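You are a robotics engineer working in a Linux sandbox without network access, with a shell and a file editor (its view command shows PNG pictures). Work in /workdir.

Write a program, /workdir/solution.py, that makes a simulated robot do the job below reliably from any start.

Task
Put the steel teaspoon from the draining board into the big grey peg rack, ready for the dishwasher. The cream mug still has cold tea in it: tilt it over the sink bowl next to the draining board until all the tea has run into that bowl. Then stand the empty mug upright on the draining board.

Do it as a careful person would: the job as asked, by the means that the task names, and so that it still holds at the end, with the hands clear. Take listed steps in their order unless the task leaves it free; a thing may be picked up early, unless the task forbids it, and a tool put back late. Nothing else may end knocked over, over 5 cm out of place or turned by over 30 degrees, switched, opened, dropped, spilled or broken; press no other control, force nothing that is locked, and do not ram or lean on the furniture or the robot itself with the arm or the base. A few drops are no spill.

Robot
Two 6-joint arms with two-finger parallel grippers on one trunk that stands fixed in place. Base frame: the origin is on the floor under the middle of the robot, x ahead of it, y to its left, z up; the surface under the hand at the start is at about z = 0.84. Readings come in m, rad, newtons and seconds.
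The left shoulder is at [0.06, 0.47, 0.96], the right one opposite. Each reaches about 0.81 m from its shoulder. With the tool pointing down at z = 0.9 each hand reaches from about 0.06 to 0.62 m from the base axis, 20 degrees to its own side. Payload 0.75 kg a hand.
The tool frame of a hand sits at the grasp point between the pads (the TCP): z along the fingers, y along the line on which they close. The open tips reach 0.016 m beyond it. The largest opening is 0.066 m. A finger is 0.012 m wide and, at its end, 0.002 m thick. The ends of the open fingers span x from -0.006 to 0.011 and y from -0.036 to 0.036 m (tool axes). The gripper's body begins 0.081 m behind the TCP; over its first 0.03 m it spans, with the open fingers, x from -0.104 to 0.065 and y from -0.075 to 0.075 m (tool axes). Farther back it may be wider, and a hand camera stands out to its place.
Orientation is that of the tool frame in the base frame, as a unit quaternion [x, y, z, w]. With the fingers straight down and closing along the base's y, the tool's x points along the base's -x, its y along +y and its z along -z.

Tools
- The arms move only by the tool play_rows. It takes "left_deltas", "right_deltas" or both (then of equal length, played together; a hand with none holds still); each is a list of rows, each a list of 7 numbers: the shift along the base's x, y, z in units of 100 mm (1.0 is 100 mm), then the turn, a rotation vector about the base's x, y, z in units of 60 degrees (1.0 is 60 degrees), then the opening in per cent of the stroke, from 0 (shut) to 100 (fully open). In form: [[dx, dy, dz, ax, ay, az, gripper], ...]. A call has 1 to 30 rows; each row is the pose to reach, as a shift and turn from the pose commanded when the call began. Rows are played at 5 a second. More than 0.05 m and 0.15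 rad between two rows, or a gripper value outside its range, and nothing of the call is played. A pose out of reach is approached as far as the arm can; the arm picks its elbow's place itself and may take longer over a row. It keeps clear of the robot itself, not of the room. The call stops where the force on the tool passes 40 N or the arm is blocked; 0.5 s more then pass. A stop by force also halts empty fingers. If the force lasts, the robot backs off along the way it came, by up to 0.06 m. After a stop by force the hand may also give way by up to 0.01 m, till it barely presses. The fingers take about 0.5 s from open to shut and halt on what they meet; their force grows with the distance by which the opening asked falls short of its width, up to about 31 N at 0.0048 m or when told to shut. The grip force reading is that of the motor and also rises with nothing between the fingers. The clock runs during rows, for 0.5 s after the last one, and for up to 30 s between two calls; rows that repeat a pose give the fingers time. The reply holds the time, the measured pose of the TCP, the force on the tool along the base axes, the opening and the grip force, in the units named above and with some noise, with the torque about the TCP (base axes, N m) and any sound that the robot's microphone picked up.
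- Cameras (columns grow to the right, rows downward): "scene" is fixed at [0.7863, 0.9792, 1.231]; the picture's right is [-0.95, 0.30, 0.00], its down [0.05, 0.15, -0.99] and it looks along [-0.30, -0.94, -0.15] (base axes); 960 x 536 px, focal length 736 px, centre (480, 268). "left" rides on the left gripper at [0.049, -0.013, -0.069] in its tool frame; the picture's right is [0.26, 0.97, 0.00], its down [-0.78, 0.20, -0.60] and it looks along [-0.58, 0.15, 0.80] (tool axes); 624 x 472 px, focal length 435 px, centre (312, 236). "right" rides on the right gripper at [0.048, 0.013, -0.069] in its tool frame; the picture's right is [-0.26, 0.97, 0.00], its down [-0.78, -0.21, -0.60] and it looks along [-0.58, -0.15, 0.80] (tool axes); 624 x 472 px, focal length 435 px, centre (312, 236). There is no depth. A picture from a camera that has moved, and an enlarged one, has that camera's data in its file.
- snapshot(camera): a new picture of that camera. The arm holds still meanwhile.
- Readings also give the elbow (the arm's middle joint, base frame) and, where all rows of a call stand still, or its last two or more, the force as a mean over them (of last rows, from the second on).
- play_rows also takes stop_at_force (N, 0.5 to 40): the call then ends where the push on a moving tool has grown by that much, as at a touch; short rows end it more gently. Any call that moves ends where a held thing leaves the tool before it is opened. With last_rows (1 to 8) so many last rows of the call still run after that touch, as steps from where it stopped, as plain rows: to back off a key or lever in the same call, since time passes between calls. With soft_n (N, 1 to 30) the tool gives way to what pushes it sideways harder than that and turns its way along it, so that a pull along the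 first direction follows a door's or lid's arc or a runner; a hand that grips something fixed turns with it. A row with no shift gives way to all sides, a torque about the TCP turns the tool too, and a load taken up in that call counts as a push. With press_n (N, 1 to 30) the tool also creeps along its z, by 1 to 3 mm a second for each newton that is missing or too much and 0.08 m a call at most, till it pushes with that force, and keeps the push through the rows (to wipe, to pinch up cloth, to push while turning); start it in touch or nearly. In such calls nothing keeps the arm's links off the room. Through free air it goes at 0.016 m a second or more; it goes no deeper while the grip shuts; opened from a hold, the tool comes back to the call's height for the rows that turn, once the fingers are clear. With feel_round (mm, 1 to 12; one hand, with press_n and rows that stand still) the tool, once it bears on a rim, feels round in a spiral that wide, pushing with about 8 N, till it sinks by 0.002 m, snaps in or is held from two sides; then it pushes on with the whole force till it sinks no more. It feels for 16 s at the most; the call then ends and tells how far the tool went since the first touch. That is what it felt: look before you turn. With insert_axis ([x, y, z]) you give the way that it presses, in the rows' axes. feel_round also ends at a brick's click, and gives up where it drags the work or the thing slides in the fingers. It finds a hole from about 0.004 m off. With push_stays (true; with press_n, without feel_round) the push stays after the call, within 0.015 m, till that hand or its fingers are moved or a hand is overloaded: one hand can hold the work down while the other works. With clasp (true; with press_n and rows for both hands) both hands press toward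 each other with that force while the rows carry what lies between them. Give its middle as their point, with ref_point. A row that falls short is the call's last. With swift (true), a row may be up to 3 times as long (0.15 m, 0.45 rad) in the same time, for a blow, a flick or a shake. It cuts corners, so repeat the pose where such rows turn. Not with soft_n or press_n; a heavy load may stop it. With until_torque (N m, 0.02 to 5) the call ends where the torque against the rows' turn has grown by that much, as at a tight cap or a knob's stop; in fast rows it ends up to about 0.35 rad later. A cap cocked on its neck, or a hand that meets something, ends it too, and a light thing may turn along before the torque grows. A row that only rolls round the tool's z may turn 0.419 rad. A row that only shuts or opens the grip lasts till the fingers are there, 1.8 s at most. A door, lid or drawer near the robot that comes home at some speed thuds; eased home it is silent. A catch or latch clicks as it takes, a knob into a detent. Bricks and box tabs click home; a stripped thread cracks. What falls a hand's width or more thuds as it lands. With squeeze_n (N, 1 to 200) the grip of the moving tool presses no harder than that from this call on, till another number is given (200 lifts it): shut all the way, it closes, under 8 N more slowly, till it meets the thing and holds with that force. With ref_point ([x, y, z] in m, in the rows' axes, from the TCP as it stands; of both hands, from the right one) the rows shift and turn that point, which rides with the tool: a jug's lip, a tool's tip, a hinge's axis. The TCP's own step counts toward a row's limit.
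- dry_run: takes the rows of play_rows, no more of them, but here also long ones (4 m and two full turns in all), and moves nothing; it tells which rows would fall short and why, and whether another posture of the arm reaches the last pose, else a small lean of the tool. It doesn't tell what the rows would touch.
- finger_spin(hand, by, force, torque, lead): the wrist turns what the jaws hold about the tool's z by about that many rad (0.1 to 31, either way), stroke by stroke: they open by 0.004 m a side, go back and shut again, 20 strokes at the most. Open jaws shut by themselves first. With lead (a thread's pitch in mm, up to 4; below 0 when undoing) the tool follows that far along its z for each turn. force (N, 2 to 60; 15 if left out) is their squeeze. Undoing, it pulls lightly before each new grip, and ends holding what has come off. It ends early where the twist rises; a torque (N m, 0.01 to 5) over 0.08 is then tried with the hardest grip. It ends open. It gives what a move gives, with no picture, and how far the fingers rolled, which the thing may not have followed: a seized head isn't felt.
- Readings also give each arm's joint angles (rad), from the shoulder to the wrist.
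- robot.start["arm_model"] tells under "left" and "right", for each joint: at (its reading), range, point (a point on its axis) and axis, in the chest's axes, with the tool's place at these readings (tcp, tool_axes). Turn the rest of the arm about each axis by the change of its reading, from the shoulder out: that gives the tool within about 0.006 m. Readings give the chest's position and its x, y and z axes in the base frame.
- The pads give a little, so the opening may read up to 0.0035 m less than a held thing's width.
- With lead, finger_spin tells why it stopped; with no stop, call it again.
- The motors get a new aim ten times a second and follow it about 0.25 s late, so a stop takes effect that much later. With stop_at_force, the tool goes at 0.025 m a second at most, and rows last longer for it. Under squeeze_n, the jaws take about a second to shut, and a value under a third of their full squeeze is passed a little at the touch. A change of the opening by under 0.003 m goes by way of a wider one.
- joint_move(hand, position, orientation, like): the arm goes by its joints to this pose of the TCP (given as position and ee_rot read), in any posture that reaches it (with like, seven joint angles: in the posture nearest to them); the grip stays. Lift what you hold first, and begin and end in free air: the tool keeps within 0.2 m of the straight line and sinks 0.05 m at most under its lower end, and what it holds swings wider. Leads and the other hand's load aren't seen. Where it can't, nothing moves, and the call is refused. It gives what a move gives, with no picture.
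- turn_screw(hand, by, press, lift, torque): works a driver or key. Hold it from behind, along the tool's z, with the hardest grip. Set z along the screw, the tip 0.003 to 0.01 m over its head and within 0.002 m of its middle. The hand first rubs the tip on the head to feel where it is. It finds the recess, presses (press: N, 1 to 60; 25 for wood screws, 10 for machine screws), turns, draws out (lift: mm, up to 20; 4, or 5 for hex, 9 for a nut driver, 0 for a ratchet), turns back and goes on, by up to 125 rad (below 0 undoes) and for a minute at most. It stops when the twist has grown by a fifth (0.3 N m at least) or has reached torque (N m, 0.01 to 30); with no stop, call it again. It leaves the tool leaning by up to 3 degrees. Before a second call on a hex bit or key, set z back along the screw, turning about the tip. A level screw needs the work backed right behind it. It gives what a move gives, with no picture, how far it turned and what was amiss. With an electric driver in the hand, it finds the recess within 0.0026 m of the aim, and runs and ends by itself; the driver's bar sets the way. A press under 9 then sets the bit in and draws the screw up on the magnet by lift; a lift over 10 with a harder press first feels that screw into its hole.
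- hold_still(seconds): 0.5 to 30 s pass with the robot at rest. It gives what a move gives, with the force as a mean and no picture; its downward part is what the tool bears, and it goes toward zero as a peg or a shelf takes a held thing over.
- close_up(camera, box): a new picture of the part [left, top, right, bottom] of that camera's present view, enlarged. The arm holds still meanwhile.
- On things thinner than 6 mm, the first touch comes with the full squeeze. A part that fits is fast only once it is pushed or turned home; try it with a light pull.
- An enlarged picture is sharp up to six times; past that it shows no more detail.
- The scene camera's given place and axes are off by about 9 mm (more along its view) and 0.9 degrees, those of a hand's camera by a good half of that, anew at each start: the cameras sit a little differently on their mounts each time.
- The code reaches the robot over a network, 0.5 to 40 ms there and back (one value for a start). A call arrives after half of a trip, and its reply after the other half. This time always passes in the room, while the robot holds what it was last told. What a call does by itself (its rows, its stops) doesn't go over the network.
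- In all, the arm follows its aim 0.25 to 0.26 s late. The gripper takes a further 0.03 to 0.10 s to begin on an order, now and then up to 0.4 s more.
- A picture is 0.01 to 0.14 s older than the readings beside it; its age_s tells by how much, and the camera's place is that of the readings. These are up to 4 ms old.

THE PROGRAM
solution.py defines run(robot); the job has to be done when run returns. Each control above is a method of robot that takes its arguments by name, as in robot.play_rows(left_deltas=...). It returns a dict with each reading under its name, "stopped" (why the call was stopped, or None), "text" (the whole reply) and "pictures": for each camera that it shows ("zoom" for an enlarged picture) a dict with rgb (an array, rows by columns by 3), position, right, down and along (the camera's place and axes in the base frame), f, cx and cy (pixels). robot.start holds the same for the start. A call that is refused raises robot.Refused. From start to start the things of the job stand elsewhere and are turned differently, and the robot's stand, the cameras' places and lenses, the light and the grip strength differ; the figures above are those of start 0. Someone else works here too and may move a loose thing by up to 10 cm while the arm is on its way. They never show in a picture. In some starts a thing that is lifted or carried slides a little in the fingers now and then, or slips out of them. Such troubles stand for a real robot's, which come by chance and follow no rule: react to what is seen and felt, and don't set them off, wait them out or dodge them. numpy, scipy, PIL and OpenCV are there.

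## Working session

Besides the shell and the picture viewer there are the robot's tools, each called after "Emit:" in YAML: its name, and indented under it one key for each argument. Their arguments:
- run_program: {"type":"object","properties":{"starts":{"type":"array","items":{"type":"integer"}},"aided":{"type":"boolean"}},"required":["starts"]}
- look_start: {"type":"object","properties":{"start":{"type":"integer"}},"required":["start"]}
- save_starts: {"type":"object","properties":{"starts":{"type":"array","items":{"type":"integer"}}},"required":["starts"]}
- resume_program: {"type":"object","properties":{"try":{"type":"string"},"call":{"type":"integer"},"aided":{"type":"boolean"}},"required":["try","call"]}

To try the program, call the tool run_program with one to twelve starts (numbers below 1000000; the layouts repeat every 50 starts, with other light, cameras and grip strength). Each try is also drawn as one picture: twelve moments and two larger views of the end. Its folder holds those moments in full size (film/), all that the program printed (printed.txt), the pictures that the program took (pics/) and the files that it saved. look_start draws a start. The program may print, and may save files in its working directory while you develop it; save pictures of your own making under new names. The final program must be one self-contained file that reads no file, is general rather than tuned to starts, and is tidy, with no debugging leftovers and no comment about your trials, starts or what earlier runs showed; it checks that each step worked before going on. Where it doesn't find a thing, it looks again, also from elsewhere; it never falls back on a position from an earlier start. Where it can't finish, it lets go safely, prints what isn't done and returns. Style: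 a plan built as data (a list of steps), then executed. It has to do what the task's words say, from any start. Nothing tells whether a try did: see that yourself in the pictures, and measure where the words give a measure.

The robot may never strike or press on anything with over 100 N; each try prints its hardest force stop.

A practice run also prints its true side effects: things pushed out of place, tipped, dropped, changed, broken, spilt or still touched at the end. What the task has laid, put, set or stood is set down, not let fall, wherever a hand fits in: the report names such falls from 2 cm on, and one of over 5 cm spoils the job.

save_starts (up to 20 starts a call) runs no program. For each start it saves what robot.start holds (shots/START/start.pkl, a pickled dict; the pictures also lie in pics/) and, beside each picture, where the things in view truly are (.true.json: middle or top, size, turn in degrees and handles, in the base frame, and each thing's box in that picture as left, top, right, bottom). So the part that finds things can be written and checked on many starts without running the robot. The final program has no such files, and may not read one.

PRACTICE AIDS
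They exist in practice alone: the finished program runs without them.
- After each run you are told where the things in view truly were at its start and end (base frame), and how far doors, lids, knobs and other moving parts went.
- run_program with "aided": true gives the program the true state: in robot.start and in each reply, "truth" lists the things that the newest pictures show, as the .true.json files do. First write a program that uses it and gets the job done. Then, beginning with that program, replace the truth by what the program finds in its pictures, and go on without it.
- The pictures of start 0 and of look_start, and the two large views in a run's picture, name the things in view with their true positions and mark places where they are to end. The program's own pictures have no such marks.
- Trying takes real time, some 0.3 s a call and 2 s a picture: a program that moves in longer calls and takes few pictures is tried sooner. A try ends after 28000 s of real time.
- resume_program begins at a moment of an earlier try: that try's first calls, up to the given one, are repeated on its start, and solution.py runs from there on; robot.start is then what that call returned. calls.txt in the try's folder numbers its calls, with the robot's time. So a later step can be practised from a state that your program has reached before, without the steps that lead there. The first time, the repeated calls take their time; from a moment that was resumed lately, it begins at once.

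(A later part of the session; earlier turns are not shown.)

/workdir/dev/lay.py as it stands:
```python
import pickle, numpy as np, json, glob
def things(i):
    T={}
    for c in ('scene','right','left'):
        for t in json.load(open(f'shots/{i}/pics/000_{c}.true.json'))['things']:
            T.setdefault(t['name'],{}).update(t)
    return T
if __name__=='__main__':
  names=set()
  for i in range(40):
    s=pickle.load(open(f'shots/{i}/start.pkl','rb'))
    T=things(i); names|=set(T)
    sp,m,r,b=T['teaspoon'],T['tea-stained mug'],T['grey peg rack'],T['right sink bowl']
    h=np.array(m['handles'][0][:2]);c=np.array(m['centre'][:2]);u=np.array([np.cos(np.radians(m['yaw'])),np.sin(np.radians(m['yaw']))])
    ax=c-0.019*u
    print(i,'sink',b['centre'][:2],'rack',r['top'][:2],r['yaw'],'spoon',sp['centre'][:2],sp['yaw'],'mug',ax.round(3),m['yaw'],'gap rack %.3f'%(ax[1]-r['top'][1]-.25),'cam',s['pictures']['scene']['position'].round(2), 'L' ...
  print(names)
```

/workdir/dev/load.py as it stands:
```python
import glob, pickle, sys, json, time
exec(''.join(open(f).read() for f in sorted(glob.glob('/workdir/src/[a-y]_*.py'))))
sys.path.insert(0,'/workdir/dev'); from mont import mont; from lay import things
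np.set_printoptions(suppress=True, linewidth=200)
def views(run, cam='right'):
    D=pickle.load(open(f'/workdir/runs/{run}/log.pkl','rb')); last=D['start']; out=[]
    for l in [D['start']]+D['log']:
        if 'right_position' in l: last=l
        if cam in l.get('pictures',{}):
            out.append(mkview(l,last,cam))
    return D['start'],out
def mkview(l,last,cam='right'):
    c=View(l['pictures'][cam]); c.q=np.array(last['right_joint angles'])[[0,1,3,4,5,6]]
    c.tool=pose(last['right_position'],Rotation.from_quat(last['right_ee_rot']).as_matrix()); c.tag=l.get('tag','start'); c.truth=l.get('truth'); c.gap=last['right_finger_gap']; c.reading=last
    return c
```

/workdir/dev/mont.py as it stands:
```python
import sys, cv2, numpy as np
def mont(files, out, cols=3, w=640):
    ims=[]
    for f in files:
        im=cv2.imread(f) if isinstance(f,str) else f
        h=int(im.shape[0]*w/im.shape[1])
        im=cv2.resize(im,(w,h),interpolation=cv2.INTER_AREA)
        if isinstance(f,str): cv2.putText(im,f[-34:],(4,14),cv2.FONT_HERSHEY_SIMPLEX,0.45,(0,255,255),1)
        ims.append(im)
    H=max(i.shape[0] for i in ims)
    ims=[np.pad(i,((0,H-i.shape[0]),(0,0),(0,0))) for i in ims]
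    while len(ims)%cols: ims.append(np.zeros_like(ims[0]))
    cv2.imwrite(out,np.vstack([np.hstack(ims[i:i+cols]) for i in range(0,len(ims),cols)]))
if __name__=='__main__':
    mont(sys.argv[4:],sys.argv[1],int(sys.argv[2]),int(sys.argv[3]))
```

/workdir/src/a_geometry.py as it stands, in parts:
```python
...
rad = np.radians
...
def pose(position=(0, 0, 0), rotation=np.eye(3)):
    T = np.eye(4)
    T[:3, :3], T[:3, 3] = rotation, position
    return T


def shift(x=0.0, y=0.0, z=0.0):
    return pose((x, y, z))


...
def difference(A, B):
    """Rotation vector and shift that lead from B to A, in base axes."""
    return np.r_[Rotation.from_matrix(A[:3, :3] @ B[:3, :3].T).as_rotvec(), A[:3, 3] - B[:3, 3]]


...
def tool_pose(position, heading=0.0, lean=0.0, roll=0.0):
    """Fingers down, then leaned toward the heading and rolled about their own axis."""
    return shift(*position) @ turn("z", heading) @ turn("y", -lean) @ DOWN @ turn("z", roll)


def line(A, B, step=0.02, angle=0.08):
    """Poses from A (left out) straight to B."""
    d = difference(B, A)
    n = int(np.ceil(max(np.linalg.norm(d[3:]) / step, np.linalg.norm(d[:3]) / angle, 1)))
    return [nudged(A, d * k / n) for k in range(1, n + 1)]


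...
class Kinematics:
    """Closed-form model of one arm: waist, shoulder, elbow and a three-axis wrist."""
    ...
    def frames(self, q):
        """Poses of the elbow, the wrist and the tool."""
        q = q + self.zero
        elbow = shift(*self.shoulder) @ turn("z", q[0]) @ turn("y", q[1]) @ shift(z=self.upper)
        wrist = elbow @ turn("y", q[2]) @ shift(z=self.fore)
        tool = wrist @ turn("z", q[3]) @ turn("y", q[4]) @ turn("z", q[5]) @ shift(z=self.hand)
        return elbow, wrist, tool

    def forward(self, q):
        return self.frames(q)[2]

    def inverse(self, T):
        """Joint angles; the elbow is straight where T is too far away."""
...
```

View /workdir/start0/pics/000_scene.png

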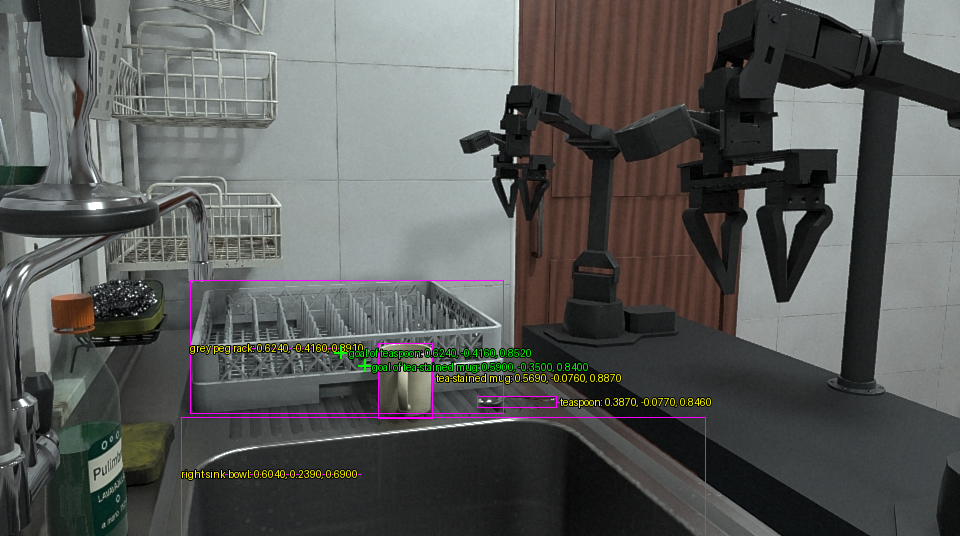

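```bash
cd /workdir; python3 dev/lay.py; ls runs/006_start0/pics; python3 dev/mont.py dev/m1.png 3 620 $(ls runs/006_start0/pics/*.png | tail -9)
```

```text
0 sink [0.604, 0.239] rack [0.624, -0.416] -90.0 spoon [0.387, -0.077] 5.0 mug [ 0.564 -0.094] 75.0 gap rack 0.072 cam [0.79 0.98 1.23] L [0.4  0.47 1.13]
1 sink [0.604, 0.239] rack [0.566, -0.416] -90.0 spoon [0.355, -0.076] 73.0 mug [ 0.565 -0.067] -39.0 gap rack 0.099 cam [0.61 1.02 1.24] L [0.4  0.47 1.13]
2 sink [0.554, 0.239] rack [0.556, -0.416] -90.0 spoon [0.33, -0.082] -68.0 mug [ 0.541 -0.113] 92.0 gap rack 0.053 cam [0.75 0.93 1.39] L [0.3  0.47 1.16]
3 sink [0.654, 0.289] rack [0.679, -0.366] -90.0 spoon [0.436, -0.082] 2.0 mug [ 0.61  -0.054] 164.0 gap rack 0.062 cam [0.68 0.99 1.32] L [0.4  0.47 1.12]
4 sink [0.654, 0.289] rack [0.67, -0.366] -90.0 spoon [0.412, -0.026] -55.0 mug [ 0.658 -0.041] 172.0 gap rack 0.075 cam [0.69 0.86 1.41] L [0.28 0.06 1.13]
5 sink [0.554, 0.239] rack [0.534, -0.433] -90.0 spoon [0.32, -0.109] -90.0 mug [ 0.399 -0.089] 18.0 gap rack 0.094 cam [0.6  1.   1.24] L [0.3  0.47 1.16]
6 sink [0.603, 0.189] rack [0.623, -0.466] -90.0 spoon [0.397, -0.128] 77.0 mug [ 0.57  -0.138] 9.0 gap rack 0.078 cam [0.47 0.8  1.38] L [0.29 0.04 1.13]
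7 sink [0.604, 0.289] rack [0.631, -0.366] -90.0 spoon [0.395, 0.0] -18.0 mug [ 0.56  -0.026] -30.0 gap rack 0.090 cam [0.89 0.82 1.29] L [0.29 0.06 1.13]
8 sink [0.554, 0.239] rack [0.534, -0.416] -90.0 spoon [0.32, -0.09] -90.0 mug [ 0.514 -0.088] 48.0 gap rack 0.078 cam [0.59 0.88 1.21] L [0.29 0.05 1.13]
9 sink [0.603, 0.239] rack [0.61, -0.416] -90.0 spoon [0.396, -0.09] -90.0 mug [ 0.503 -0.053] -180.0 gap rack 0.113 cam [0.78 0.89 1.51] L [0.4  0.47 1.12]
10 sink [0.603, 0.239] rack [0.597, -0.416] -90.0 spoon [0.383, -0.09] -90.0 mug [ 0.57  -0.066] -89.0 gap rack 0.100 cam [0.84 0.8  1.31] L [0.29 0.05 1.13]
11 sink [0.603, 0.239] rack [0.629, -0.416] -90.0 spoon [0.355, -0.082] 74.0 mug [ 0.526 -0.104] -172.0 gap rack 0.062 cam [-0.41 -0.71  1.27] L [0.29 0.06 1.13]
12 sink [0.554, 0.189] rack [0.581, -0.466] -90.0 spoon [0.336, -0.124] 12.0 mug [ 0.466 -0.108] -81.0 gap rack 0.108 cam [-0.48 -0.71  1.27] L [0.4  0.47 1.12]
13 sink [0.554, 0.189] rack [0.557, -0.466] -90.0 spoon [0.327, -0.127] -123.0 mug [ 0.465 -0.154] 90.0 gap rack 0.062 cam [-0.55 -0.64  1.27] L [0.4  0.47 1.12]
14 sink [0.604, 0.289] rack [0.61, -0.366] -90.0 spoon [0.356, -0.028] 71.0 mug [ 0.562 -0.024] -152.0 gap rack 0.092 cam [0.38 1.17 1.6 ] L [0.29 0.05 1.13]
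15 sink [0.604, 0.239] rack [0.616, -0.43] 90.0 spoon [0.395, -0.08] 106.0 mug [ 0.551 -0.095] -28.0 gap rack 0.085 cam [0.5  0.81 1.48] L [0.28 0.07 1.13]
16 sink [0.654, 0.289] rack [0.684, -0.366] -90.0 spoon [0.446, -0.004] -176.0 mug [ 0.601 -0.049] -13.0 gap rack 0.067 cam [0.74 0.83 1.45] L [0.29 0.04 1.13]
17 sink [0.603, 0.189] rack [0.603, -0.466] -90.0 spoon [0.388, -0.151] 172.0 mug [ 0.553 -0.162] 0.0 gap rack 0.054 cam [0.58 0.97 1.38] L [0.4  0.47 1.13]
18 sink [0.604, 0.189] rack [0.631, -0.466] -90.0 spoon [0.41, -0.13] 103.0 mug [ 0.613 -0.154] 178.0 gap rack 0.062 cam [0.65 0.96 1.39] L [0.4  0.47 1.12]
19 sink [0.554, 0.239] rack [0.58, -0.416] -90.0 spoon [0.33, -0.065] 146.0 mug [ 0.542 -0.096] -14.0 gap rack 0.070 cam [0.71 0.95 1.39] L [0.4  0.47 1.13]
20 sink [0.604, 0.189] rack [0.611, -0.466] -90.0 spoon [0.397, -0.14] -90.0 mug [ 0.537 -0.153] 19.0 gap rack 0.063 cam [0.06 0.92 1.23] L [0.4  0.47 1.13]
21 sink [0.603, 0.239] rack [0.614, -0.416] -90.0 spoon [0.4, -0.09] -90.0 mug [ 0.562 -0.075] -160.0 gap rack 0.091 cam [0.73 0.91 1.5 ] L [0.4  0.47 1.13]
22 sink [0.604, 0.289] rack [0.613, -0.366] -90.0 spoon [0.414, -0.034] -15.0 mug [ 0.569 -0.007] -77.0 gap rack 0.109 cam [0.08 0.91 1.25] L [0.4  0.47 1.12]
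23 sink [0.554, 0.289] rack [0.569, -0.366] -90.0 spoon [0.355, -0.04] -90.0 mug [ 0.436 -0.052] 88.0 gap rack 0.064 cam [0.74 1.19 1.47] L [0.28 0.06 1.13]
24 sink [0.604, 0.289] rack [0.584, -0.351] -90.0 spoon [0.37, -0.025] -90.0 mug [ 0.496 -0.015] -172.0 gap rack 0.086 cam [0.09 0.84 1.25] L [0.28 0.09 1.13]
25 sink [0.554, 0.289] rack [0.553, -0.366] -90.0 spoon [0.345, -0.03] 90.0 mug [ 0.454 -0.021] -83.0 gap rack 0.095 cam [0.13 0.84 1.33] L [0.27 0.09 1.13]
26 sink [0.604, 0.239] rack [0.584, -0.434] -90.0 spoon [0.37, -0.108] -90.0 mug [ 0.501 -0.078] -51.0 gap rack 0.106 cam [-0.54 -0.53  1.28] L [0.3  0.47 1.16]
27 sink [0.604, 0.239] rack [0.602, -0.416] -90.0 spoon [0.388, -0.09] -90.0 mug [ 0.548 -0.091] 57.0 gap rack 0.075 cam [0.52 0.97 1.39] L [0.4  0.47 1.13]
28 sink [0.603, 0.189] rack [0.614, -0.469] -91.0 spoon [0.383, -0.13] -97.0 mug [ 0.523 -0.121] 173.0 gap rack 0.098 cam [0.6  1.01 1.23] L [0.4  0.47 1.13]
29 sink [0.604, 0.289] rack [0.63, -0.366] -90.0 spoon [0.416, -0.04] -90.0 mug [ 0.595 -0.017] -171.0 gap rack 0.099 cam [0.54 0.9  1.27] L [0.28 0.08 1.13]
30 sink [0.603, 0.289] rack [0.605, -0.357] 179.0 spoon [0.382, -0.006] 25.0 mug [ 0.526 -0.033] 17.0 gap rack 0.074 cam [0.51 0.87 1.37] L [0.28 0.08 1.13]
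31 sink [0.604, 0.189] rack [0.627, -0.466] -90.0 spoon [0.39, -0.151] -162.0 mug [ 0.588 -0.126] 154.0 gap rack 0.090 cam [0.09 0.94 1.25] L [0.4  0.47 1.12]
32 sink [0.554, 0.239] rack [0.584, -0.416] -90.0 spoon [0.339, -0.118] 176.0 mug [ 0.485 -0.056] -8.0 gap rack 0.110 cam [0.57 0.87 1.32] L [0.28 0.06 1.13]
33 sink [0.554, 0.239] rack [0.534, -0.425] -90.0 spoon [0.32, -0.099] -90.0 mug [ 0.453 -0.091] -25.0 gap rack 0.084 cam [0.8  0.9  1.43] L [0.4  0.47 1.13]
34 sink [0.604, 0.239] rack [0.619, -0.416] -90.0 spoon [0.405, -0.09] -90.0 mug [ 0.48 -0.09] 78.0 gap rack 0.076 cam [0.81 0.82 1.28] L [0.28 0.07 1.13]
35 sink [0.654, 0.289] rack [0.678, -0.366] -90.0 spoon [0.433, -0.031] -121.0 mug [ 0.606 -0.012] -48.0 gap rack 0.104 cam [0.57 0.91 1.24] L [0.28 0.08 1.13]
36 sink [0.603, 0.239] rack [0.592, -0.416] -90.0 spoon [0.378, -0.09] -90.0 mug [ 0.525 -0.1  ] 108.0 gap rack 0.066 cam [0.83 0.91 1.44] L [0.4  0.47 1.12]
37 sink [0.603, 0.189] rack [0.611, -0.466] -90.0 spoon [0.412, -0.126] -88.0 mug [ 0.498 -0.114] -91.0 gap rack 0.102 cam [0.57 1.31 1.43] L [0.4  0.47 1.12]
38 sink [0.603, 0.239] rack [0.614, -0.416] -90.0 spoon [0.4, -0.09] -90.0 mug [ 0.479 -0.062] -98.0 gap rack 0.104 cam [0.58 0.99 1.32] L [0.3  0.47 1.16]
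39 sink [0.554, 0.239] rack [0.554, -0.416] -90.0 spoon [0.34, -0.09] -90.0 mug [ 0.426 -0.078] -6.0 gap rack 0.088 cam [-0.7  -0.96  1.34] L [0.4  0.47 1.12]
{'right sink bowl', 'teaspoon', 'dishwasher cycle key', 'dishwasher start key', 'tea-stained mug', 'lower wire basket', 'grey peg rack', 'dishwasher power key', 'draining board'}
000_left.json
000_left.png
000_right.json
000_right.png
000_scene.json
000_scene.png
002_zoom.json
002_zoom.png
005_zoom.json
005_zoom.png
007_zoom.json
007_zoom.png
010_right.json
010_right.png
012_right.json
012_right.png
015_right.json
015_right.png
017_right.json
017_right.png
020_right.json
020_right.png
022_right.json
022_right.png
024_right.json
024_right.png
028_right.json
028_right.png
032_right.json
032_right.png
036_right.json
036_right.png
040_right.json
040_right.png
043_right.json
043_right.png
047_right.json
047_right.png
051_right.json
051_right.png
054_right.json
054_right.png
```

View /workdir/dev/m1.png

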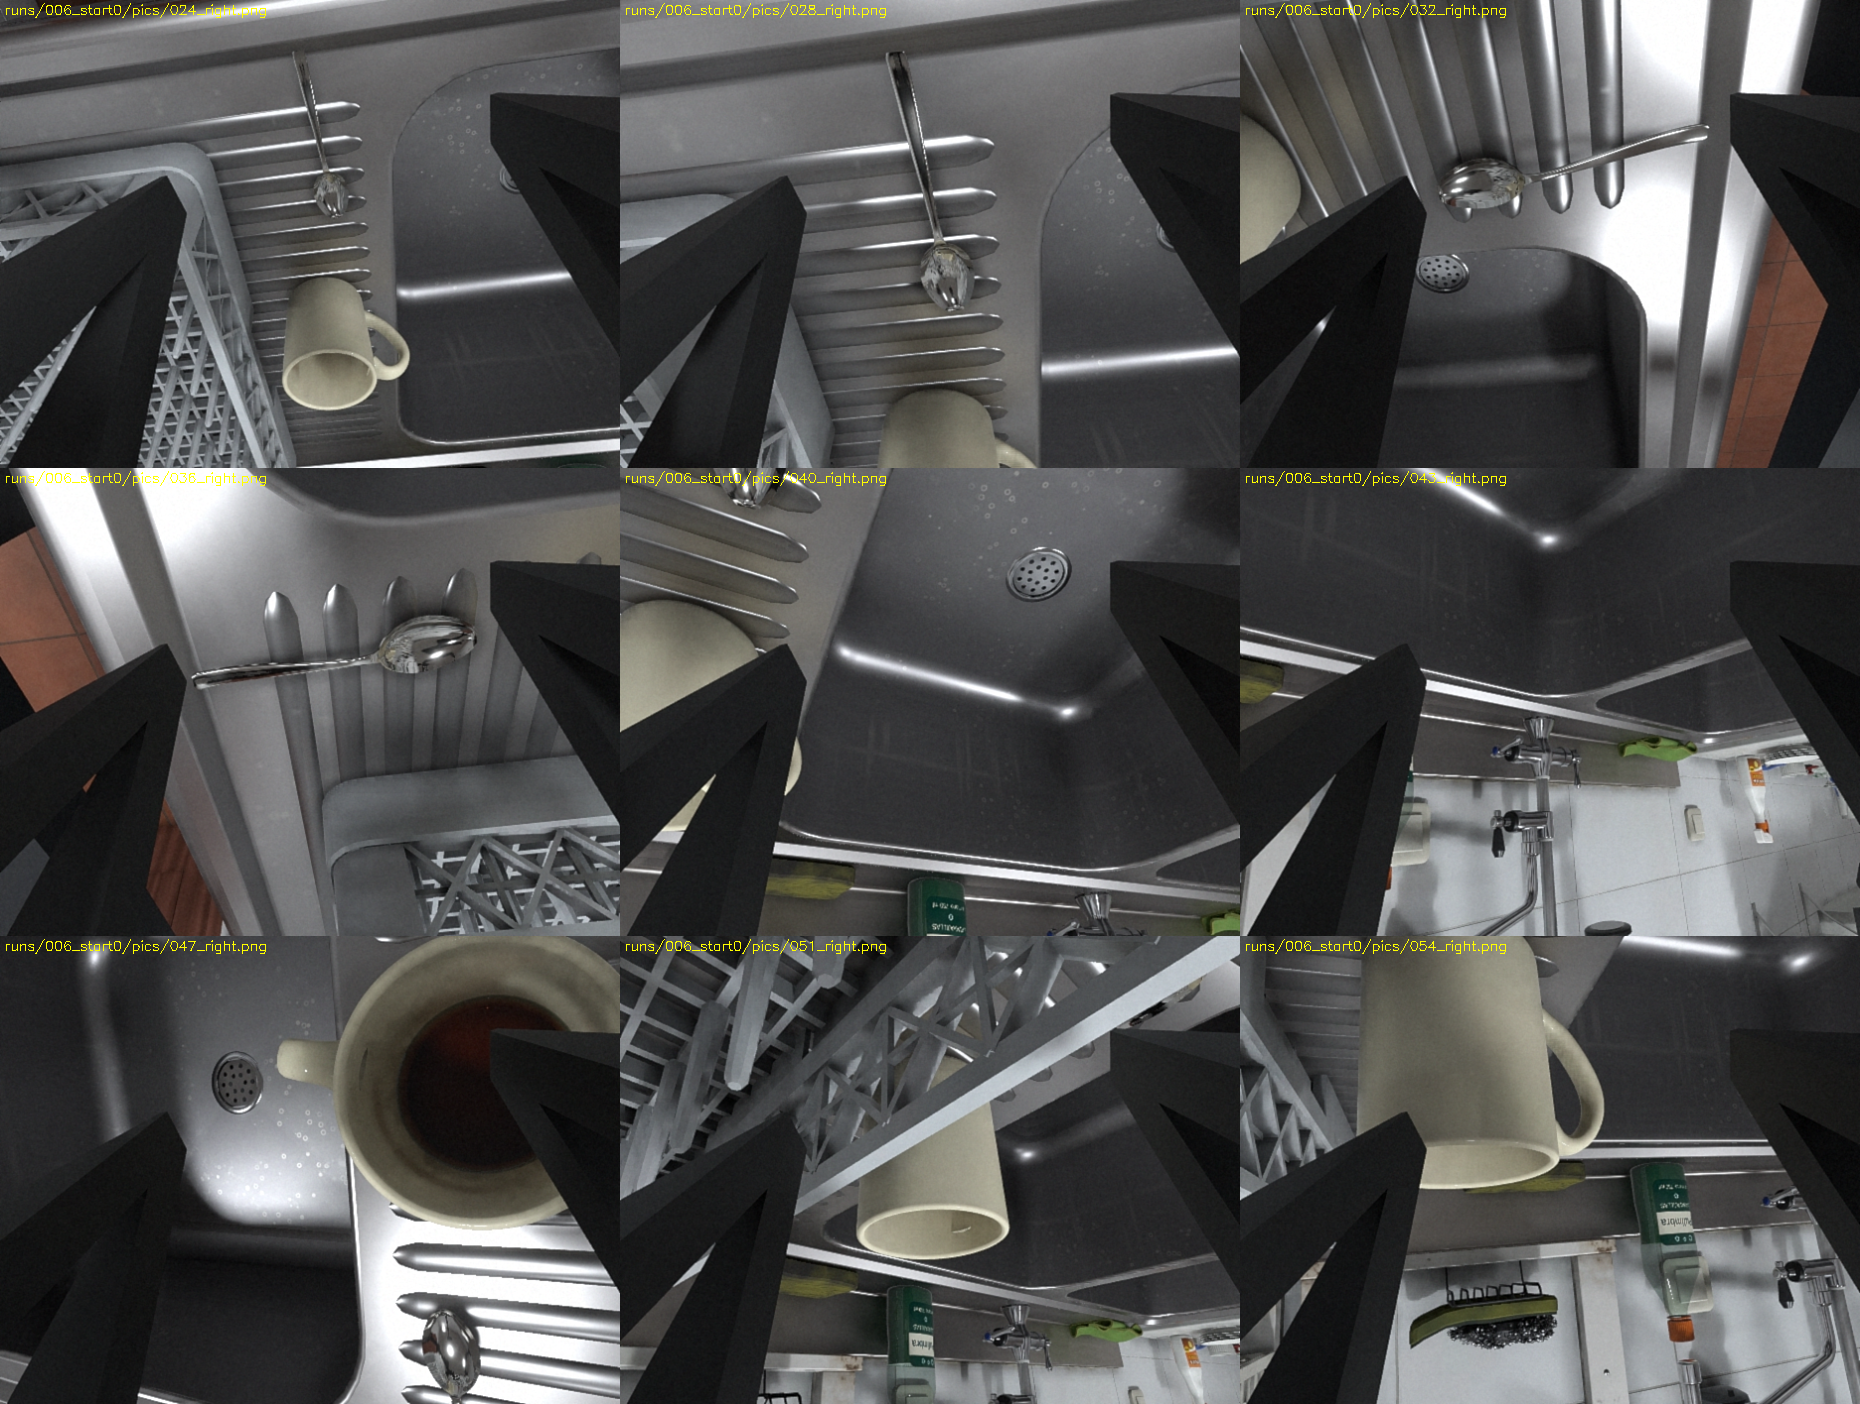

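```bash
cd /workdir; cat > dev/t13.py <<'EOF'
exec(open('dev/load.py').read())
for run in ('004_start0','004_start1','004_start9','004_start19','006_start0'):
    D=pickle.load(open(f'runs/{run}/log.pkl','rb')); kin=Kinematics(D['start'],'right'); rows=[]; prev=np.array(D['start']['right_joint angles'])[[0,1,3,4,5,6]]
    for l in D['log']:
        if 'right_position' in l and l['side']=='right':
            q=np.array(l['right_joint angles'])[[0,1,3,4,5,6]]; qc=kin.inverse(pose(l['cmd_p'],l['cmd_R']))
            rows.append((q,qc-q,q-prev)); prev=q
    if run=='004_start0':
        print([l for l in D['log'] if 'right_position' in l][3]['text'])
        for q,e,d in rows: print(q.round(2),(e*1000).round(0),np.sign(d)*(abs(d)>0.01))
    Q,E,Dq=map(np.array,zip(*rows))
    for j in range(6):
        ok=(abs(Dq[:,j])>0.04)&(abs(E).max(1)<0.08)
        rad_=np.array([[np.hypot(*(F[:2,3]-kin.shoulder[:2])) for F in kin.frames(q)] for q in Q])
        A=np.c_[np.sign(Dq[:,j]),np.ones(len(Q))]
        c=np.linalg.lstsq(A[ok],E[ok,j],rcond=None)[0]; print(run,j,ok.sum(),(c*1000).round(1),'rms',(np.std(A[ok]@c-E[ok,j])*1000).round(1))
EOF
python3 dev/t13.py
```

```text
time: 7.3
left_position: [0.3971, 0.4696, 1.1247]
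left_ee_rot: [0.0, 1.0, 0.002, -0.004]
left_contact_force: [2.7, 0.4, 2.2]
left_mean force: [2.36, 0.28, 2.47]
left_wrist_torque: [-0.07, 0.23, -0.01]
left_finger_gap: 0.066
left_grip_force: 0.0
left_joint angles: [0.003, -0.047, 0.0, 1.41, -0.003, 1.787, 0.002]
left_elbow: [0.105, 0.4701, 1.2618]
right_position: [0.3974, -0.3021, 1.0504]
right_ee_rot: [0.339, 0.941, 0.001, 0.001]
right_contact_force: [-8.5, -5.3, -3.4]
right_mean force: [-8.91, -5.4, -3.84]
right_wrist_torque: [-0.03, -0.07, 0.03]
right_finger_gap: 0.066
right_grip_force: 0.2
right_joint angles: [0.463, 0.058, 0.0, 1.532, 0.0, 1.548, 1.154]
right_elbow: [0.129, -0.4359, 1.2561]
right joints allow a turn about the tool's z of: [1.745, -4.189]
chest position: [-0.0001, -0.0001, 0.9601]
chest axes: [[1.0, 0.0, 0.0], [0.0, 1.0, 0.0], [0.0, 0.0, 1.0]]
[ 0.26 -0.26  1.61  0.    1.79  0.26] [  1. -18.  14.  -5.  -6.   3.] [-1. -1.  1.  0. -0. -1.]
[ 0.19 -0.02  1.61  0.06  1.8   0.2 ] [ 7. 13. -9. -4.  2.  1.] [-1.  1. -0.  1.  0. -1.]
[0.46 0.05 1.54 0.   1.55 0.46] [  3.  16. -18.  -5.   0.   7.] [ 1.  1. -1. -1. -1.  1.]
[0.46 0.06 1.53 0.   1.55 1.15] [  1.  12. -12.   0.   4.   8.] [ 0.  0. -0. -0. -0.  1.]
[ 0.05 -0.04  1.67  0.02  1.54 -0.65] [ 10. -20.   5. -16. -12.  12.] [-1. -1.  1.  1. -1. -1.]
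[ 0.47  0.55  0.7  -0.01  1.9   2.03] [ -4.  -3.   2.  14. -10.   7.] [ 1.  1. -1. -1.  1.  1.]
[-0.18  0.38  1.04  0.01  1.78 -1.75] [  3. -50.  27.  -9. -31.   2.] [-1. -1.  1.  1. -1. -1.]
[ 0.16  0.04  1.56 -0.12  1.13  2.32] [ -4. -32.  12.  17. -20.  -6.] [ 1. -1.  1. -1. -1.  1.]
[ 0.21 -0.01  1.63 -0.13  1.06  2.87] [ -5. -33.  15.  15. -30. -10.] [ 1. -1.  1. -1. -1.  1.]
[ 0.18  0.08  1.44 -0.05  1.31 -1.03] [  7.  -2.   7. -16. -21.  10.] [-1.  1. -1.  1.  1. -1.]
[ 0.18  0.14  1.35 -0.05  1.43 -2.44] [  3. -15.  22.   0. -39.  -1.] [-0.  1. -1.  0.  1. -1.]
[ 0.5  -0.36  1.94 -0.21  1.2   0.53] [  7.  -8.   1. -14.  -6.  20.] [ 1. -1.  1. -1. -1.  1.]
[ 0.62 -0.22  1.96 -0.14  0.8   0.26] [  3.   9.  -2. -10.  -4.   8.] [ 1.  1.  1.  1. -1. -1.]
[ 0.63 -0.22  1.96 -0.16  0.8   1.14] [ 1.  9. -4.  2.  1.  2.] [ 0.  0.  0. -1. -0.  1.]
[ 0.62 -0.22  1.96 -0.12  0.81 -0.64] [  8.   8.  -2. -29. -14.  32.] [-0.  0. -0.  1.  1. -1.]
[ 0.68 -0.04  1.78  0.    1.4   0.68] [  2.  15. -11.  -2.   2.   2.] [ 1.  1. -1.  1.  1.  1.]
[ 0.93  0.16  1.16 -0.    1.82  0.92] [  0.  15. -10.   2.   1.   2.] [ 1.  1. -1. -0.  1.  1.]
[ 0.87  0.35  1.21 -0.01  1.58  1.38] [-7.  8.  0.  9. -7.  2.] [-1.  1.  1. -0. -1.  1.]
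[ 0.81  0.61  0.8  -0.02  1.74  2.37] [ -9.  -6.   5.  17. -15.  -0.] [-1.  1. -1. -0.  1.  1.]
[-0.34 -0.31  1.7   0.02  1.78 -0.86] [ 14. -23.  17. -16. -15.  10.] [-1. -1.  1.  1.  1. -1.]
[ 0.26 -0.29  1.64  0.01  1.79  0.26] [ 5. 13. -8. -7. -3.  5.] [ 1.  1. -1. -0.  1.  1.]
[0.18 0.13 1.62 0.01 1.38 0.18] [-0. 11.  0. -7. -7.  2.] [-1.  1. -1.  0. -1. -1.]
004_start0 0 17 [-0.8  1.6] rms 5.8
004_start0 1 18 [ 15.9 -10.4] rms 11.0
004_start0 2 16 [6.4 5.1] rms 10.4
004_start0 3 7 [-3.7 -4.4] rms 9.5
004_start0 4 14 [ -0.3 -13.5] rms 12.6
004_start0 5 22 [-2.3  5.5] rms 8.1
004_start1 0 17 [0.7 3.3] rms 6.2
004_start1 1 17 [ 17.5 -11.6] rms 10.0
004_start1 2 16 [6.8 5.1] rms 11.2
004_start1 3 8 [-6.8 -8.1] rms 11.5
004_start1 4 14 [  0.5 -10.9] rms 15.4
004_start1 5 22 [-2.7  5.5] rms 8.1
004_start9 0 17 [-0.6  3.6] rms 7.2
004_start9 1 18 [ 17.8 -11.1] rms 11.7
004_start9 2 16 [9.  7.1] rms 13.0
004_start9 3 7 [ -6.1 -10.3] rms 13.0
004_start9 4 14 [  1.9 -13.2] rms 15.6
004_start9 5 22 [-4.4  7.1] rms 10.4
004_start19 0 17 [0.1 0.9] rms 5.4
004_start19 1 17 [ 14.4 -10.2] rms 10.3
004_start19 2 16 [9. 3.] rms 11.1
004_start19 3 8 [-8.3 -4.6] rms 12.4
004_start19 4 14 [ 1.8 -9.5] rms 14.5
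004_start19 5 22 [-3.7  4.3] rms 7.6
006_start0 0 9 [-1.7 -0. ] rms 3.6
006_start0 1 11 [ 11.4 -10.7] rms 12.6
006_start0 2 12 [ 8.9 -5.4] rms 18.7
006_start0 3 5 [10.9 -3.6] rms 2.4
006_start0 4 11 [7.5 2.4] rms 22.7
006_start0 5 10 [0.1 2.4] rms 5.0
```

```bash
cd /workdir; python3 - <<'EOF'
import sys; sys.path.insert(0,'dev')
from lay import things; import pickle
print({(tuple(things(i)['grey peg rack']['foot_top_z']),things(i)['draining board']['top'][2],tuple(things(i)['tea-stained mug']['size']),tuple(things(i)['teaspoon']['size']), round(pickle.load(open(f'shots/{i}/start.pkl','rb'))['chest position'][2],2)) for i in range(40)})
print([ (tuple(round(v,2) for v in pickle.load(open(f'shots/{i}/start.pkl','rb'))['right_position'])) for i in range(40)])
print({ (tuple(round(v,2) for v in pickle.load(open(f'shots/{i}/start.pkl','rb'))['left_ee_rot'])) for i in range(40)})
EOF
cat src/a_geometry.py > solution.py; cat >> solution.py <<'EOF'

def run(robot):
    import pickle
    kin = Kinematics(robot.start, 'right')
    rd = lambda r: pose(r['right_position'], Rotation.from_quat(r['right_ee_rot']).as_matrix())
    jt = lambda r: np.array(r['right_joint angles'])[[0,1,3,4,5,6]]
    log = []
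    S = {}
    def jm(T):
        r = robot.joint_move(hand='right', position=T[:3,3].tolist(), orientation=Rotation.from_matrix(T[:3,:3]).as_quat().tolist())
        S['aim'] = T; log.append(('jm', T, rd(r), jt(r), r['time'], r['right_contact_force'])); return r
    def play(poses, tag, g=100, **kw):
        rows = [[*(d[3:]*10), *(d[:3]/(np.pi/3)), g] for d in (difference(T, S['aim']) for T in poses)]
        r = robot.play_rows(right_deltas=[[float(x) for x in w] for w in rows], **kw)
        S['aim'] = poses[-1]; log.append((tag, poses[-1], rd(r), jt(r), r['time'], r['right_contact_force'])); return r
    P = tool_pose((0.42, -0.15, 1.05), rad(20))
    r = jm(P); print(r['text'][:300], (difference(rd(r), P)*1000).round(1))
    q0 = kin.inverse(P)
    for k in list(range(1, 9)) + list(range(7, -9, -1)) + list(range(-7, 1)):
        play([kin.forward(q0 + 0.005*k)], 'step')
    for k in range(5):
        r = robot.hold_still(seconds=2); log.append(('hold', S['aim'], rd(r), jt(r), r['time'], r['right_contact_force']))
    Q = tool_pose((0.325, -0.13, 0.90), rad(20))
    play(line(S['aim'], tool_pose((0.325, -0.13, 1.05), rad(20))), 'over', g=0)
    play(line(S['aim'], Q), 'down', g=0)
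    r = play(line(Q, shift(z=-0.07) @ Q, 0.004), 'touch', g=0, stop_at_force=4)
    print(r['stopped'], '|', r['text'][:400], r['right_position'])
    S['aim'] = rd(r)
    r = play([S['aim']]*2, 'still', g=0); print(r['right_position'], r['right_contact_force'])
    r = play(line(S['aim'], shift(z=0.05) @ S['aim']), 'up', g=0); print(r['right_position'], S['aim'][:3,3])
    r = play(line(S['aim'], shift(z=-0.03) @ S['aim']), 'down', g=0); print(r['right_position'], S['aim'][:3,3])
    for k in range(14):
        r = play([shift(z=-0.003) @ S['aim']], 'creep', g=0)
    r = play(line(S['aim'], shift(z=0.2) @ S['aim']), 'up', g=0)
    pickle.dump((robot.start['arm_model'], log), open('log.pkl', 'wb'))
EOF
```

```text
Traceback (most recent call last):
  File "<stdin>", line 3, in <module>
KeyError: 'foot_top_z'
```

Emit:
run_program:
  starts: [0]

```text
start 0: the program ran to its end; ended at 59 s after 59 calls; force stops 0; side effects: none; picture: runs/007_start0/film.png
truly, at the start (base frame, m): teaspoon middle [0.387, -0.077, 0.846], turned 5.0 degrees; grey peg rack top [0.624, -0.416, 0.852], turned -90.0 degrees; tea-stained mug middle [0.569, -0.076, 0.887], turned 75.0 degrees; right sink bowl middle [0.604, 0.239, 0.69], turned -90.0 degrees; draining board top [0.59, -0.35, 0.84], turned -90.0 degrees; grey peg rack middle [0.624, -0.416, 0.891], turned -90.0 degrees
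truly, at the end (base frame, m): teaspoon middle [0.387, -0.077, 0.846], turned 5.0 degrees; tea-stained mug middle [0.569, -0.076, 0.887], turned 75.0 degrees; right sink bowl middle [0.604, 0.239, 0.69], turned -90.0 degrees
time: 1.4
left_position: [0.3972, 0.4697, 1.1251]
left_ee_rot: [0.0, 1.0, 0.002, -0.004]
left_contact_force: [4.1, 0.6, 4.9]
left_wrist_torque: [-0.1, 0.31, -0.02]
left_finger_gap: 0.066
left_grip_force: 0.0
left_joint angles: [0.003, -0.047, 0.0, 1.408, -0.003, 1.789, 0.002]
left_elbow: [0.1047, 0. [-14.9  15.6  -9.6  -1.8  -3.2  -5.8]
stopped in row 11 (right hand): the force on the tool changed by as much as was asked; the commanded pose now lies on the row's line, as far along as the tool got | time: 43.3
left_position: [0.3971, 0.4697, 1.1246]
left_ee_rot: [0.0, 1.0, 0.003, -0.004]
left_contact_force: [-0.3, 0.4, 0.9]
left_wrist_torque: [-0.02, 0.0, 0.01]
left_finger_gap: 0.066
left_grip_force: 0.1
left_joint angles: [0.003, -0.049, 0.0, 1.412, -0.005, 1.785, 0.002]
left_elbow: [0.1049, 0.47, 1.263]
right_position: [0.3256, -0.1305, 0.8663]
right_ee_rot: [-0.175, 0.985, -0.002, -0.003]
 [0.3256, -0.1305, 0.8663]
[0.324, -0.1321, 0.8664] [-0.3, -1.6, -0.2]
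[0.3224, -0.1343, 0.9025] [ 0.3256 -0.1305  0.9163]
[0.3247, -0.131, 0.8927] [ 0.3256 -0.1305  0.8863]
```

```bash
cd /workdir; cat > dev/t14.py <<'EOF'
exec(open('dev/load.py').read())
st=pickle.load(open('shots/0/start.pkl','rb')); kin=Kinematics(st,'right')
m,log=pickle.load(open('runs/007_start0/log.pkl','rb')); q0=kin.inverse(log[0][1])
for tag,A,R,q,t,F in log:
    if tag in('jm','step','hold'): print(tag,t,((kin.inverse(A)-q0)*1000).round(0)[0],((kin.inverse(R)-q0)*1000).round(1),F)
    else: print(tag,t,A[:3,3].round(4),R[:3,3].round(4),((kin.inverse(A)-kin.inverse(R))*1000).round(0),F)
print({(things(i)['draining board']['top'][2],tuple(things(i)['tea-stained mug']['size']),tuple(things(i)['teaspoon']['size']), round(pickle.load(open(f'shots/{i}/start.pkl','rb'))['chest position'][2],2)) for i in range(40)})
print([ (tuple(round(v,2) for v in pickle.load(open(f'shots/{i}/start.pkl','rb'))['right_position'])) for i in range(40)])
print({ (tuple(round(v,1) for v in pickle.load(open(f'shots/{i}/start.pkl','rb'))['left_ee_rot'])) for i in range(40)})
EOF
python3 dev/t14.py
```

```text
jm 1.4 0.0 [-2.2 -0.  19.8 -0.7  1.9  7.3] [-14.5, -13.5, -7.0]
step 2.1 5.0 [ 2.   8.3 10.2  2.7  1.   5.7] [-5.6, -6.4, -1.3]
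step 2.8 10.0 [ 5.9 12.3 17.5  9.7  4.4  8.6] [3.3, 1.2, 5.7]
step 3.5 15.0 [11.9 16.5 20.9 13.6  6.2 15.1] [0.7, -0.7, 4.5]
step 4.2 20.0 [18.2 24.9 23.4 16.2 17.5 19.5] [-3.2, -4.1, 0.1]
step 4.9 25.0 [20.2 26.6 31.9 23.  17.3 22.3] [0.0, -0.7, 2.7]
step 5.6 30.0 [26.2 38.5 30.1 26.  29.3 28.7] [-6.0, -6.1, -0.8]
step 6.3 35.0 [31.  37.  38.7 32.7 27.7 33.9] [1.8, 1.3, 4.6]
step 7.1 40.0 [36.9 42.3 45.5 38.  33.8 34.2] [-2.9, -2.0, 1.7]
step 7.8 35.0 [37.2 44.2 45.6 35.9 35.7 36.1] [-3.1, -2.4, 0.5]
step 8.6 30.0 [31.  46.7 34.8 33.5 38.  29.9] [-12.5, -11.3, -5.6]
step 9.3 25.0 [27.1 46.9 31.9 28.  29.6 25.5] [-4.0, -3.6, -1.2]
step 10.0 20.0 [22.6 44.5 33.4 23.  24.  18.3] [-8.2, -4.8, -5.2]
step 10.7 15.0 [19.6 46.3 28.1 17.3 19.2 16.5] [-3.9, -3.5, -5.8]
step 11.4 10.0 [12.1 45.6 24.3 12.6  9.7 10.7] [5.3, 4.6, -1.3]
step 12.1 5.0 [ 6.7 45.4 21.1 10.6  7.1  5. ] [0.8, 2.6, -4.4]
step 12.8 0.0 [ 4.3 42.8 19.3  1.9 -2.1  1.6] [0.0, 1.4, -5.6]
step 13.5 -5.0 [-3.1 35.6 13.9 -2.8 -8.  -4.1] [9.2, 9.3, 1.4]
step 14.2 -10.0 [ -7.8  33.5   8.5  -9.3 -10.7 -11.9] [1.1, 2.4, -5.3]
step 15.0 -15.0 [-11.5  25.4   3.7 -15.2 -15.4 -16.1] [2.8, 2.3, -5.3]
step 15.9 -20.0 [-17.9  21.7  -6.7 -18.3 -18.2 -19.1] [0.6, 1.1, -5.6]
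step 16.6 -25.0 [-21.3  17.   -9.6 -25.5 -22.8 -23.5] [3.4, 5.1, -3.5]
step 17.3 -30.0 [-27.3  14.9 -18.  -26.2 -25.8 -29.7] [1.1, 1.3, -6.0]
step 18.0 -35.0 [-30.8   9.7 -26.3 -33.7 -33.4 -32.4] [10.7, 10.6, 1.2]
step 18.7 -40.0 [-35.8   4.4 -29.1 -39.4 -36.1 -38.7] [3.3, 3.9, -4.2]
step 19.5 -35.0 [-37.1   2.1 -27.2 -36.7 -39.4 -41.5] [12.0, 7.9, 1.9]
step 20.2 -30.0 [-34.3   1.8 -27.4 -30.  -26.6 -37.5] [3.2, 0.6, -2.2]
step 20.9 -25.0 [-28.8   2.5 -22.7 -27.3 -26.6 -29.6] [11.0, 6.8, 4.4]
step 21.7 -20.0 [-25.3   1.3 -21.3 -19.2 -24.5 -24.9] [9.4, 6.9, 4.9]
step 22.4 -15.0 [-18.2   1.3  -9.9 -17.5 -20.7 -17.5] [6.8, 4.2, 2.8]
step 23.1 -10.0 [-13.    0.1  -1.6 -13.2 -16.3 -11.7] [4.3, 2.4, 3.1]
step 23.8 -5.0 [-7.9  0.8 -0.6 -8.  -9.4 -5.8] [2.2, 1.0, 4.7]
step 24.5 0.0 [-2.8  0.8 11.2 -2.4 -8.2  0.1] [2.6, 1.5, 5.5]
hold 27.0 0.0 [-2.6  1.4 12.9 -1.3 -8.8  0.6] [1.6, -0.4, 4.3]
hold 29.5 0.0 [ -2.    0.2  17.6  -1.3 -12.3   1.1] [0.3, -0.9, 3.5]
hold 32.0 0.0 [ -2.    1.   17.9  -0.3 -11.7   1.3] [-0.7, -0.8, 2.6]
hold 34.5 0.0 [-1.3  3.6 15.1 -0.9 -8.7  1.9] [-1.7, -1.1, 1.8]
hold 37.0 0.0 [ -1.    3.3  16.9  -0.9 -10.2   2.2] [-1.7, -2.4, 1.2]
over 38.5 [ 0.325 -0.13   1.05 ] [ 0.3288 -0.1299  1.0323] [  7. -41.  -0.  -0.  -4.  12.] [13.9, 14.6, 6.0]
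down 40.6 [ 0.325 -0.13   0.9  ] [ 0.3258 -0.1314  0.8994] [ 4. -3.  3. -1. -7.  7.] [1.1, 1.5, 5.4]
touch 43.3 [ 0.325 -0.13   0.83 ] [ 0.3256 -0.1305  0.8663] [   2.   60.   41.   -1. -108.    5.] [3.5, 4.9, 2.0]
still 44.2 [ 0.3256 -0.1305  0.8663] [ 0.324  -0.1321  0.8664] [  0.  -0.   0.  -3. -12.  -0.] [-0.3, -1.6, -0.2]
up 45.4 [ 0.3256 -0.1305  0.9163] [ 0.3224 -0.1343  0.9025] [ -0. -27.  -9.  -1.  -4.   1.] [0.6, 0.7, -7.8]
down 46.3 [ 0.3256 -0.1305  0.8863] [ 0.3247 -0.131   0.8927] [ -0.  13.   3.  -2. -15.  -2.] [1.7, 1.0, 5.3]
creep 47.0 [ 0.3256 -0.1305  0.8833] [ 0.3247 -0.1309  0.89  ] [ -0.  13.   4.  -2. -16.  -2.] [1.8, 1.1, 6.7]
creep 47.7 [ 0.3256 -0.1305  0.8803] [ 0.3247 -0.1311  0.8863] [ -1.  14.   1.  -0. -11.  -1.] [2.2, 1.5, 6.5]
creep 48.4 [ 0.3256 -0.1305  0.8773] [ 0.3246 -0.1311  0.8839] [ -1.  15.   1.  -0. -13.  -1.] [1.5, 1.6, 5.7]
creep 49.1 [ 0.3256 -0.1305  0.8743] [ 0.3249 -0.1309  0.8814] [ -0.  14.   4.  -2. -17.   1.] [1.4, 0.3, 5.6]
creep 49.8 [ 0.3256 -0.1305  0.8713] [ 0.3249 -0.1309  0.8777] [ -1.  14.   2.  -0. -13.  -3.] [1.6, 2.2, 6.0]
creep 50.5 [ 0.3256 -0.1305  0.8683] [ 0.3247 -0.1308  0.8752] [ -1.  14.   3.  -2. -16.   0.] [1.5, 0.7, 5.6]
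creep 51.2 [ 0.3256 -0.1305  0.8653] [ 0.3251 -0.1304  0.873 ] [ -1.  15.   5.  -0. -17.  -1.] [2.0, 0.9, 6.0]
creep 52.0 [ 0.3256 -0.1305  0.8623] [ 0.3252 -0.1306  0.8702] [ -1.  15.   5.  -0. -17.  -0.] [2.0, 0.8, 6.6]
creep 52.7 [ 0.3256 -0.1305  0.8593] [ 0.3249 -0.1305  0.8664] [ -1.  14.   3.  -0. -15.  -1.] [1.5, 1.8, 5.7]
creep 53.4 [ 0.3256 -0.1305  0.8563] [ 0.3251 -0.1305  0.8662] [ -1.  19.   7.  -0. -23.  -1.] [3.3, 3.1, 15.8]
creep 54.1 [ 0.3256 -0.1305  0.8533] [ 0.3251 -0.1305  0.8662] [ -1.  26.   7.  -0. -27.  -1.] [3.4, 2.8, 19.0]
creep 54.8 [ 0.3256 -0.1305  0.8503] [ 0.3251 -0.1306  0.8662] [ -0.  34.   5.  -1. -27.   0.] [0.3, 0.5, 24.0]
creep 55.5 [ 0.3256 -0.1305  0.8473] [ 0.3252 -0.1306  0.8662] [ -1.  40.   6.   1. -34.  -1.] [0.3, -0.7, 27.6]
creep 56.2 [ 0.3256 -0.1305  0.8443] [ 0.3252 -0.1306  0.8662] [ -1.  47.   6.   1. -38.  -1.] [-0.6, -2.8, 32.2]
up 58.9 [ 0.3256 -0.1305  1.0443] [ 0.3259 -0.1294  1.0299] [ -1. -32.  -1.  -1.  -6.   2.] [0.6, 2.6, -7.5]Traceback (most recent call last):
  File "/workdir/dev/t14.py", line 7, in <module>
    print({(things(i)['draining board']['top'][2],tuple(things(i)['tea-stained mug']['size']),tuple(things(i)['teaspoon']['size']), round(pickle.load(open(f'shots/{i}/start.pkl','rb'))['chest position'][2],2)) for i in range(40)})
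            ~~~~~~~~~^^^^^^^^^^^^^^^^^^
KeyError: 'draining board'
```

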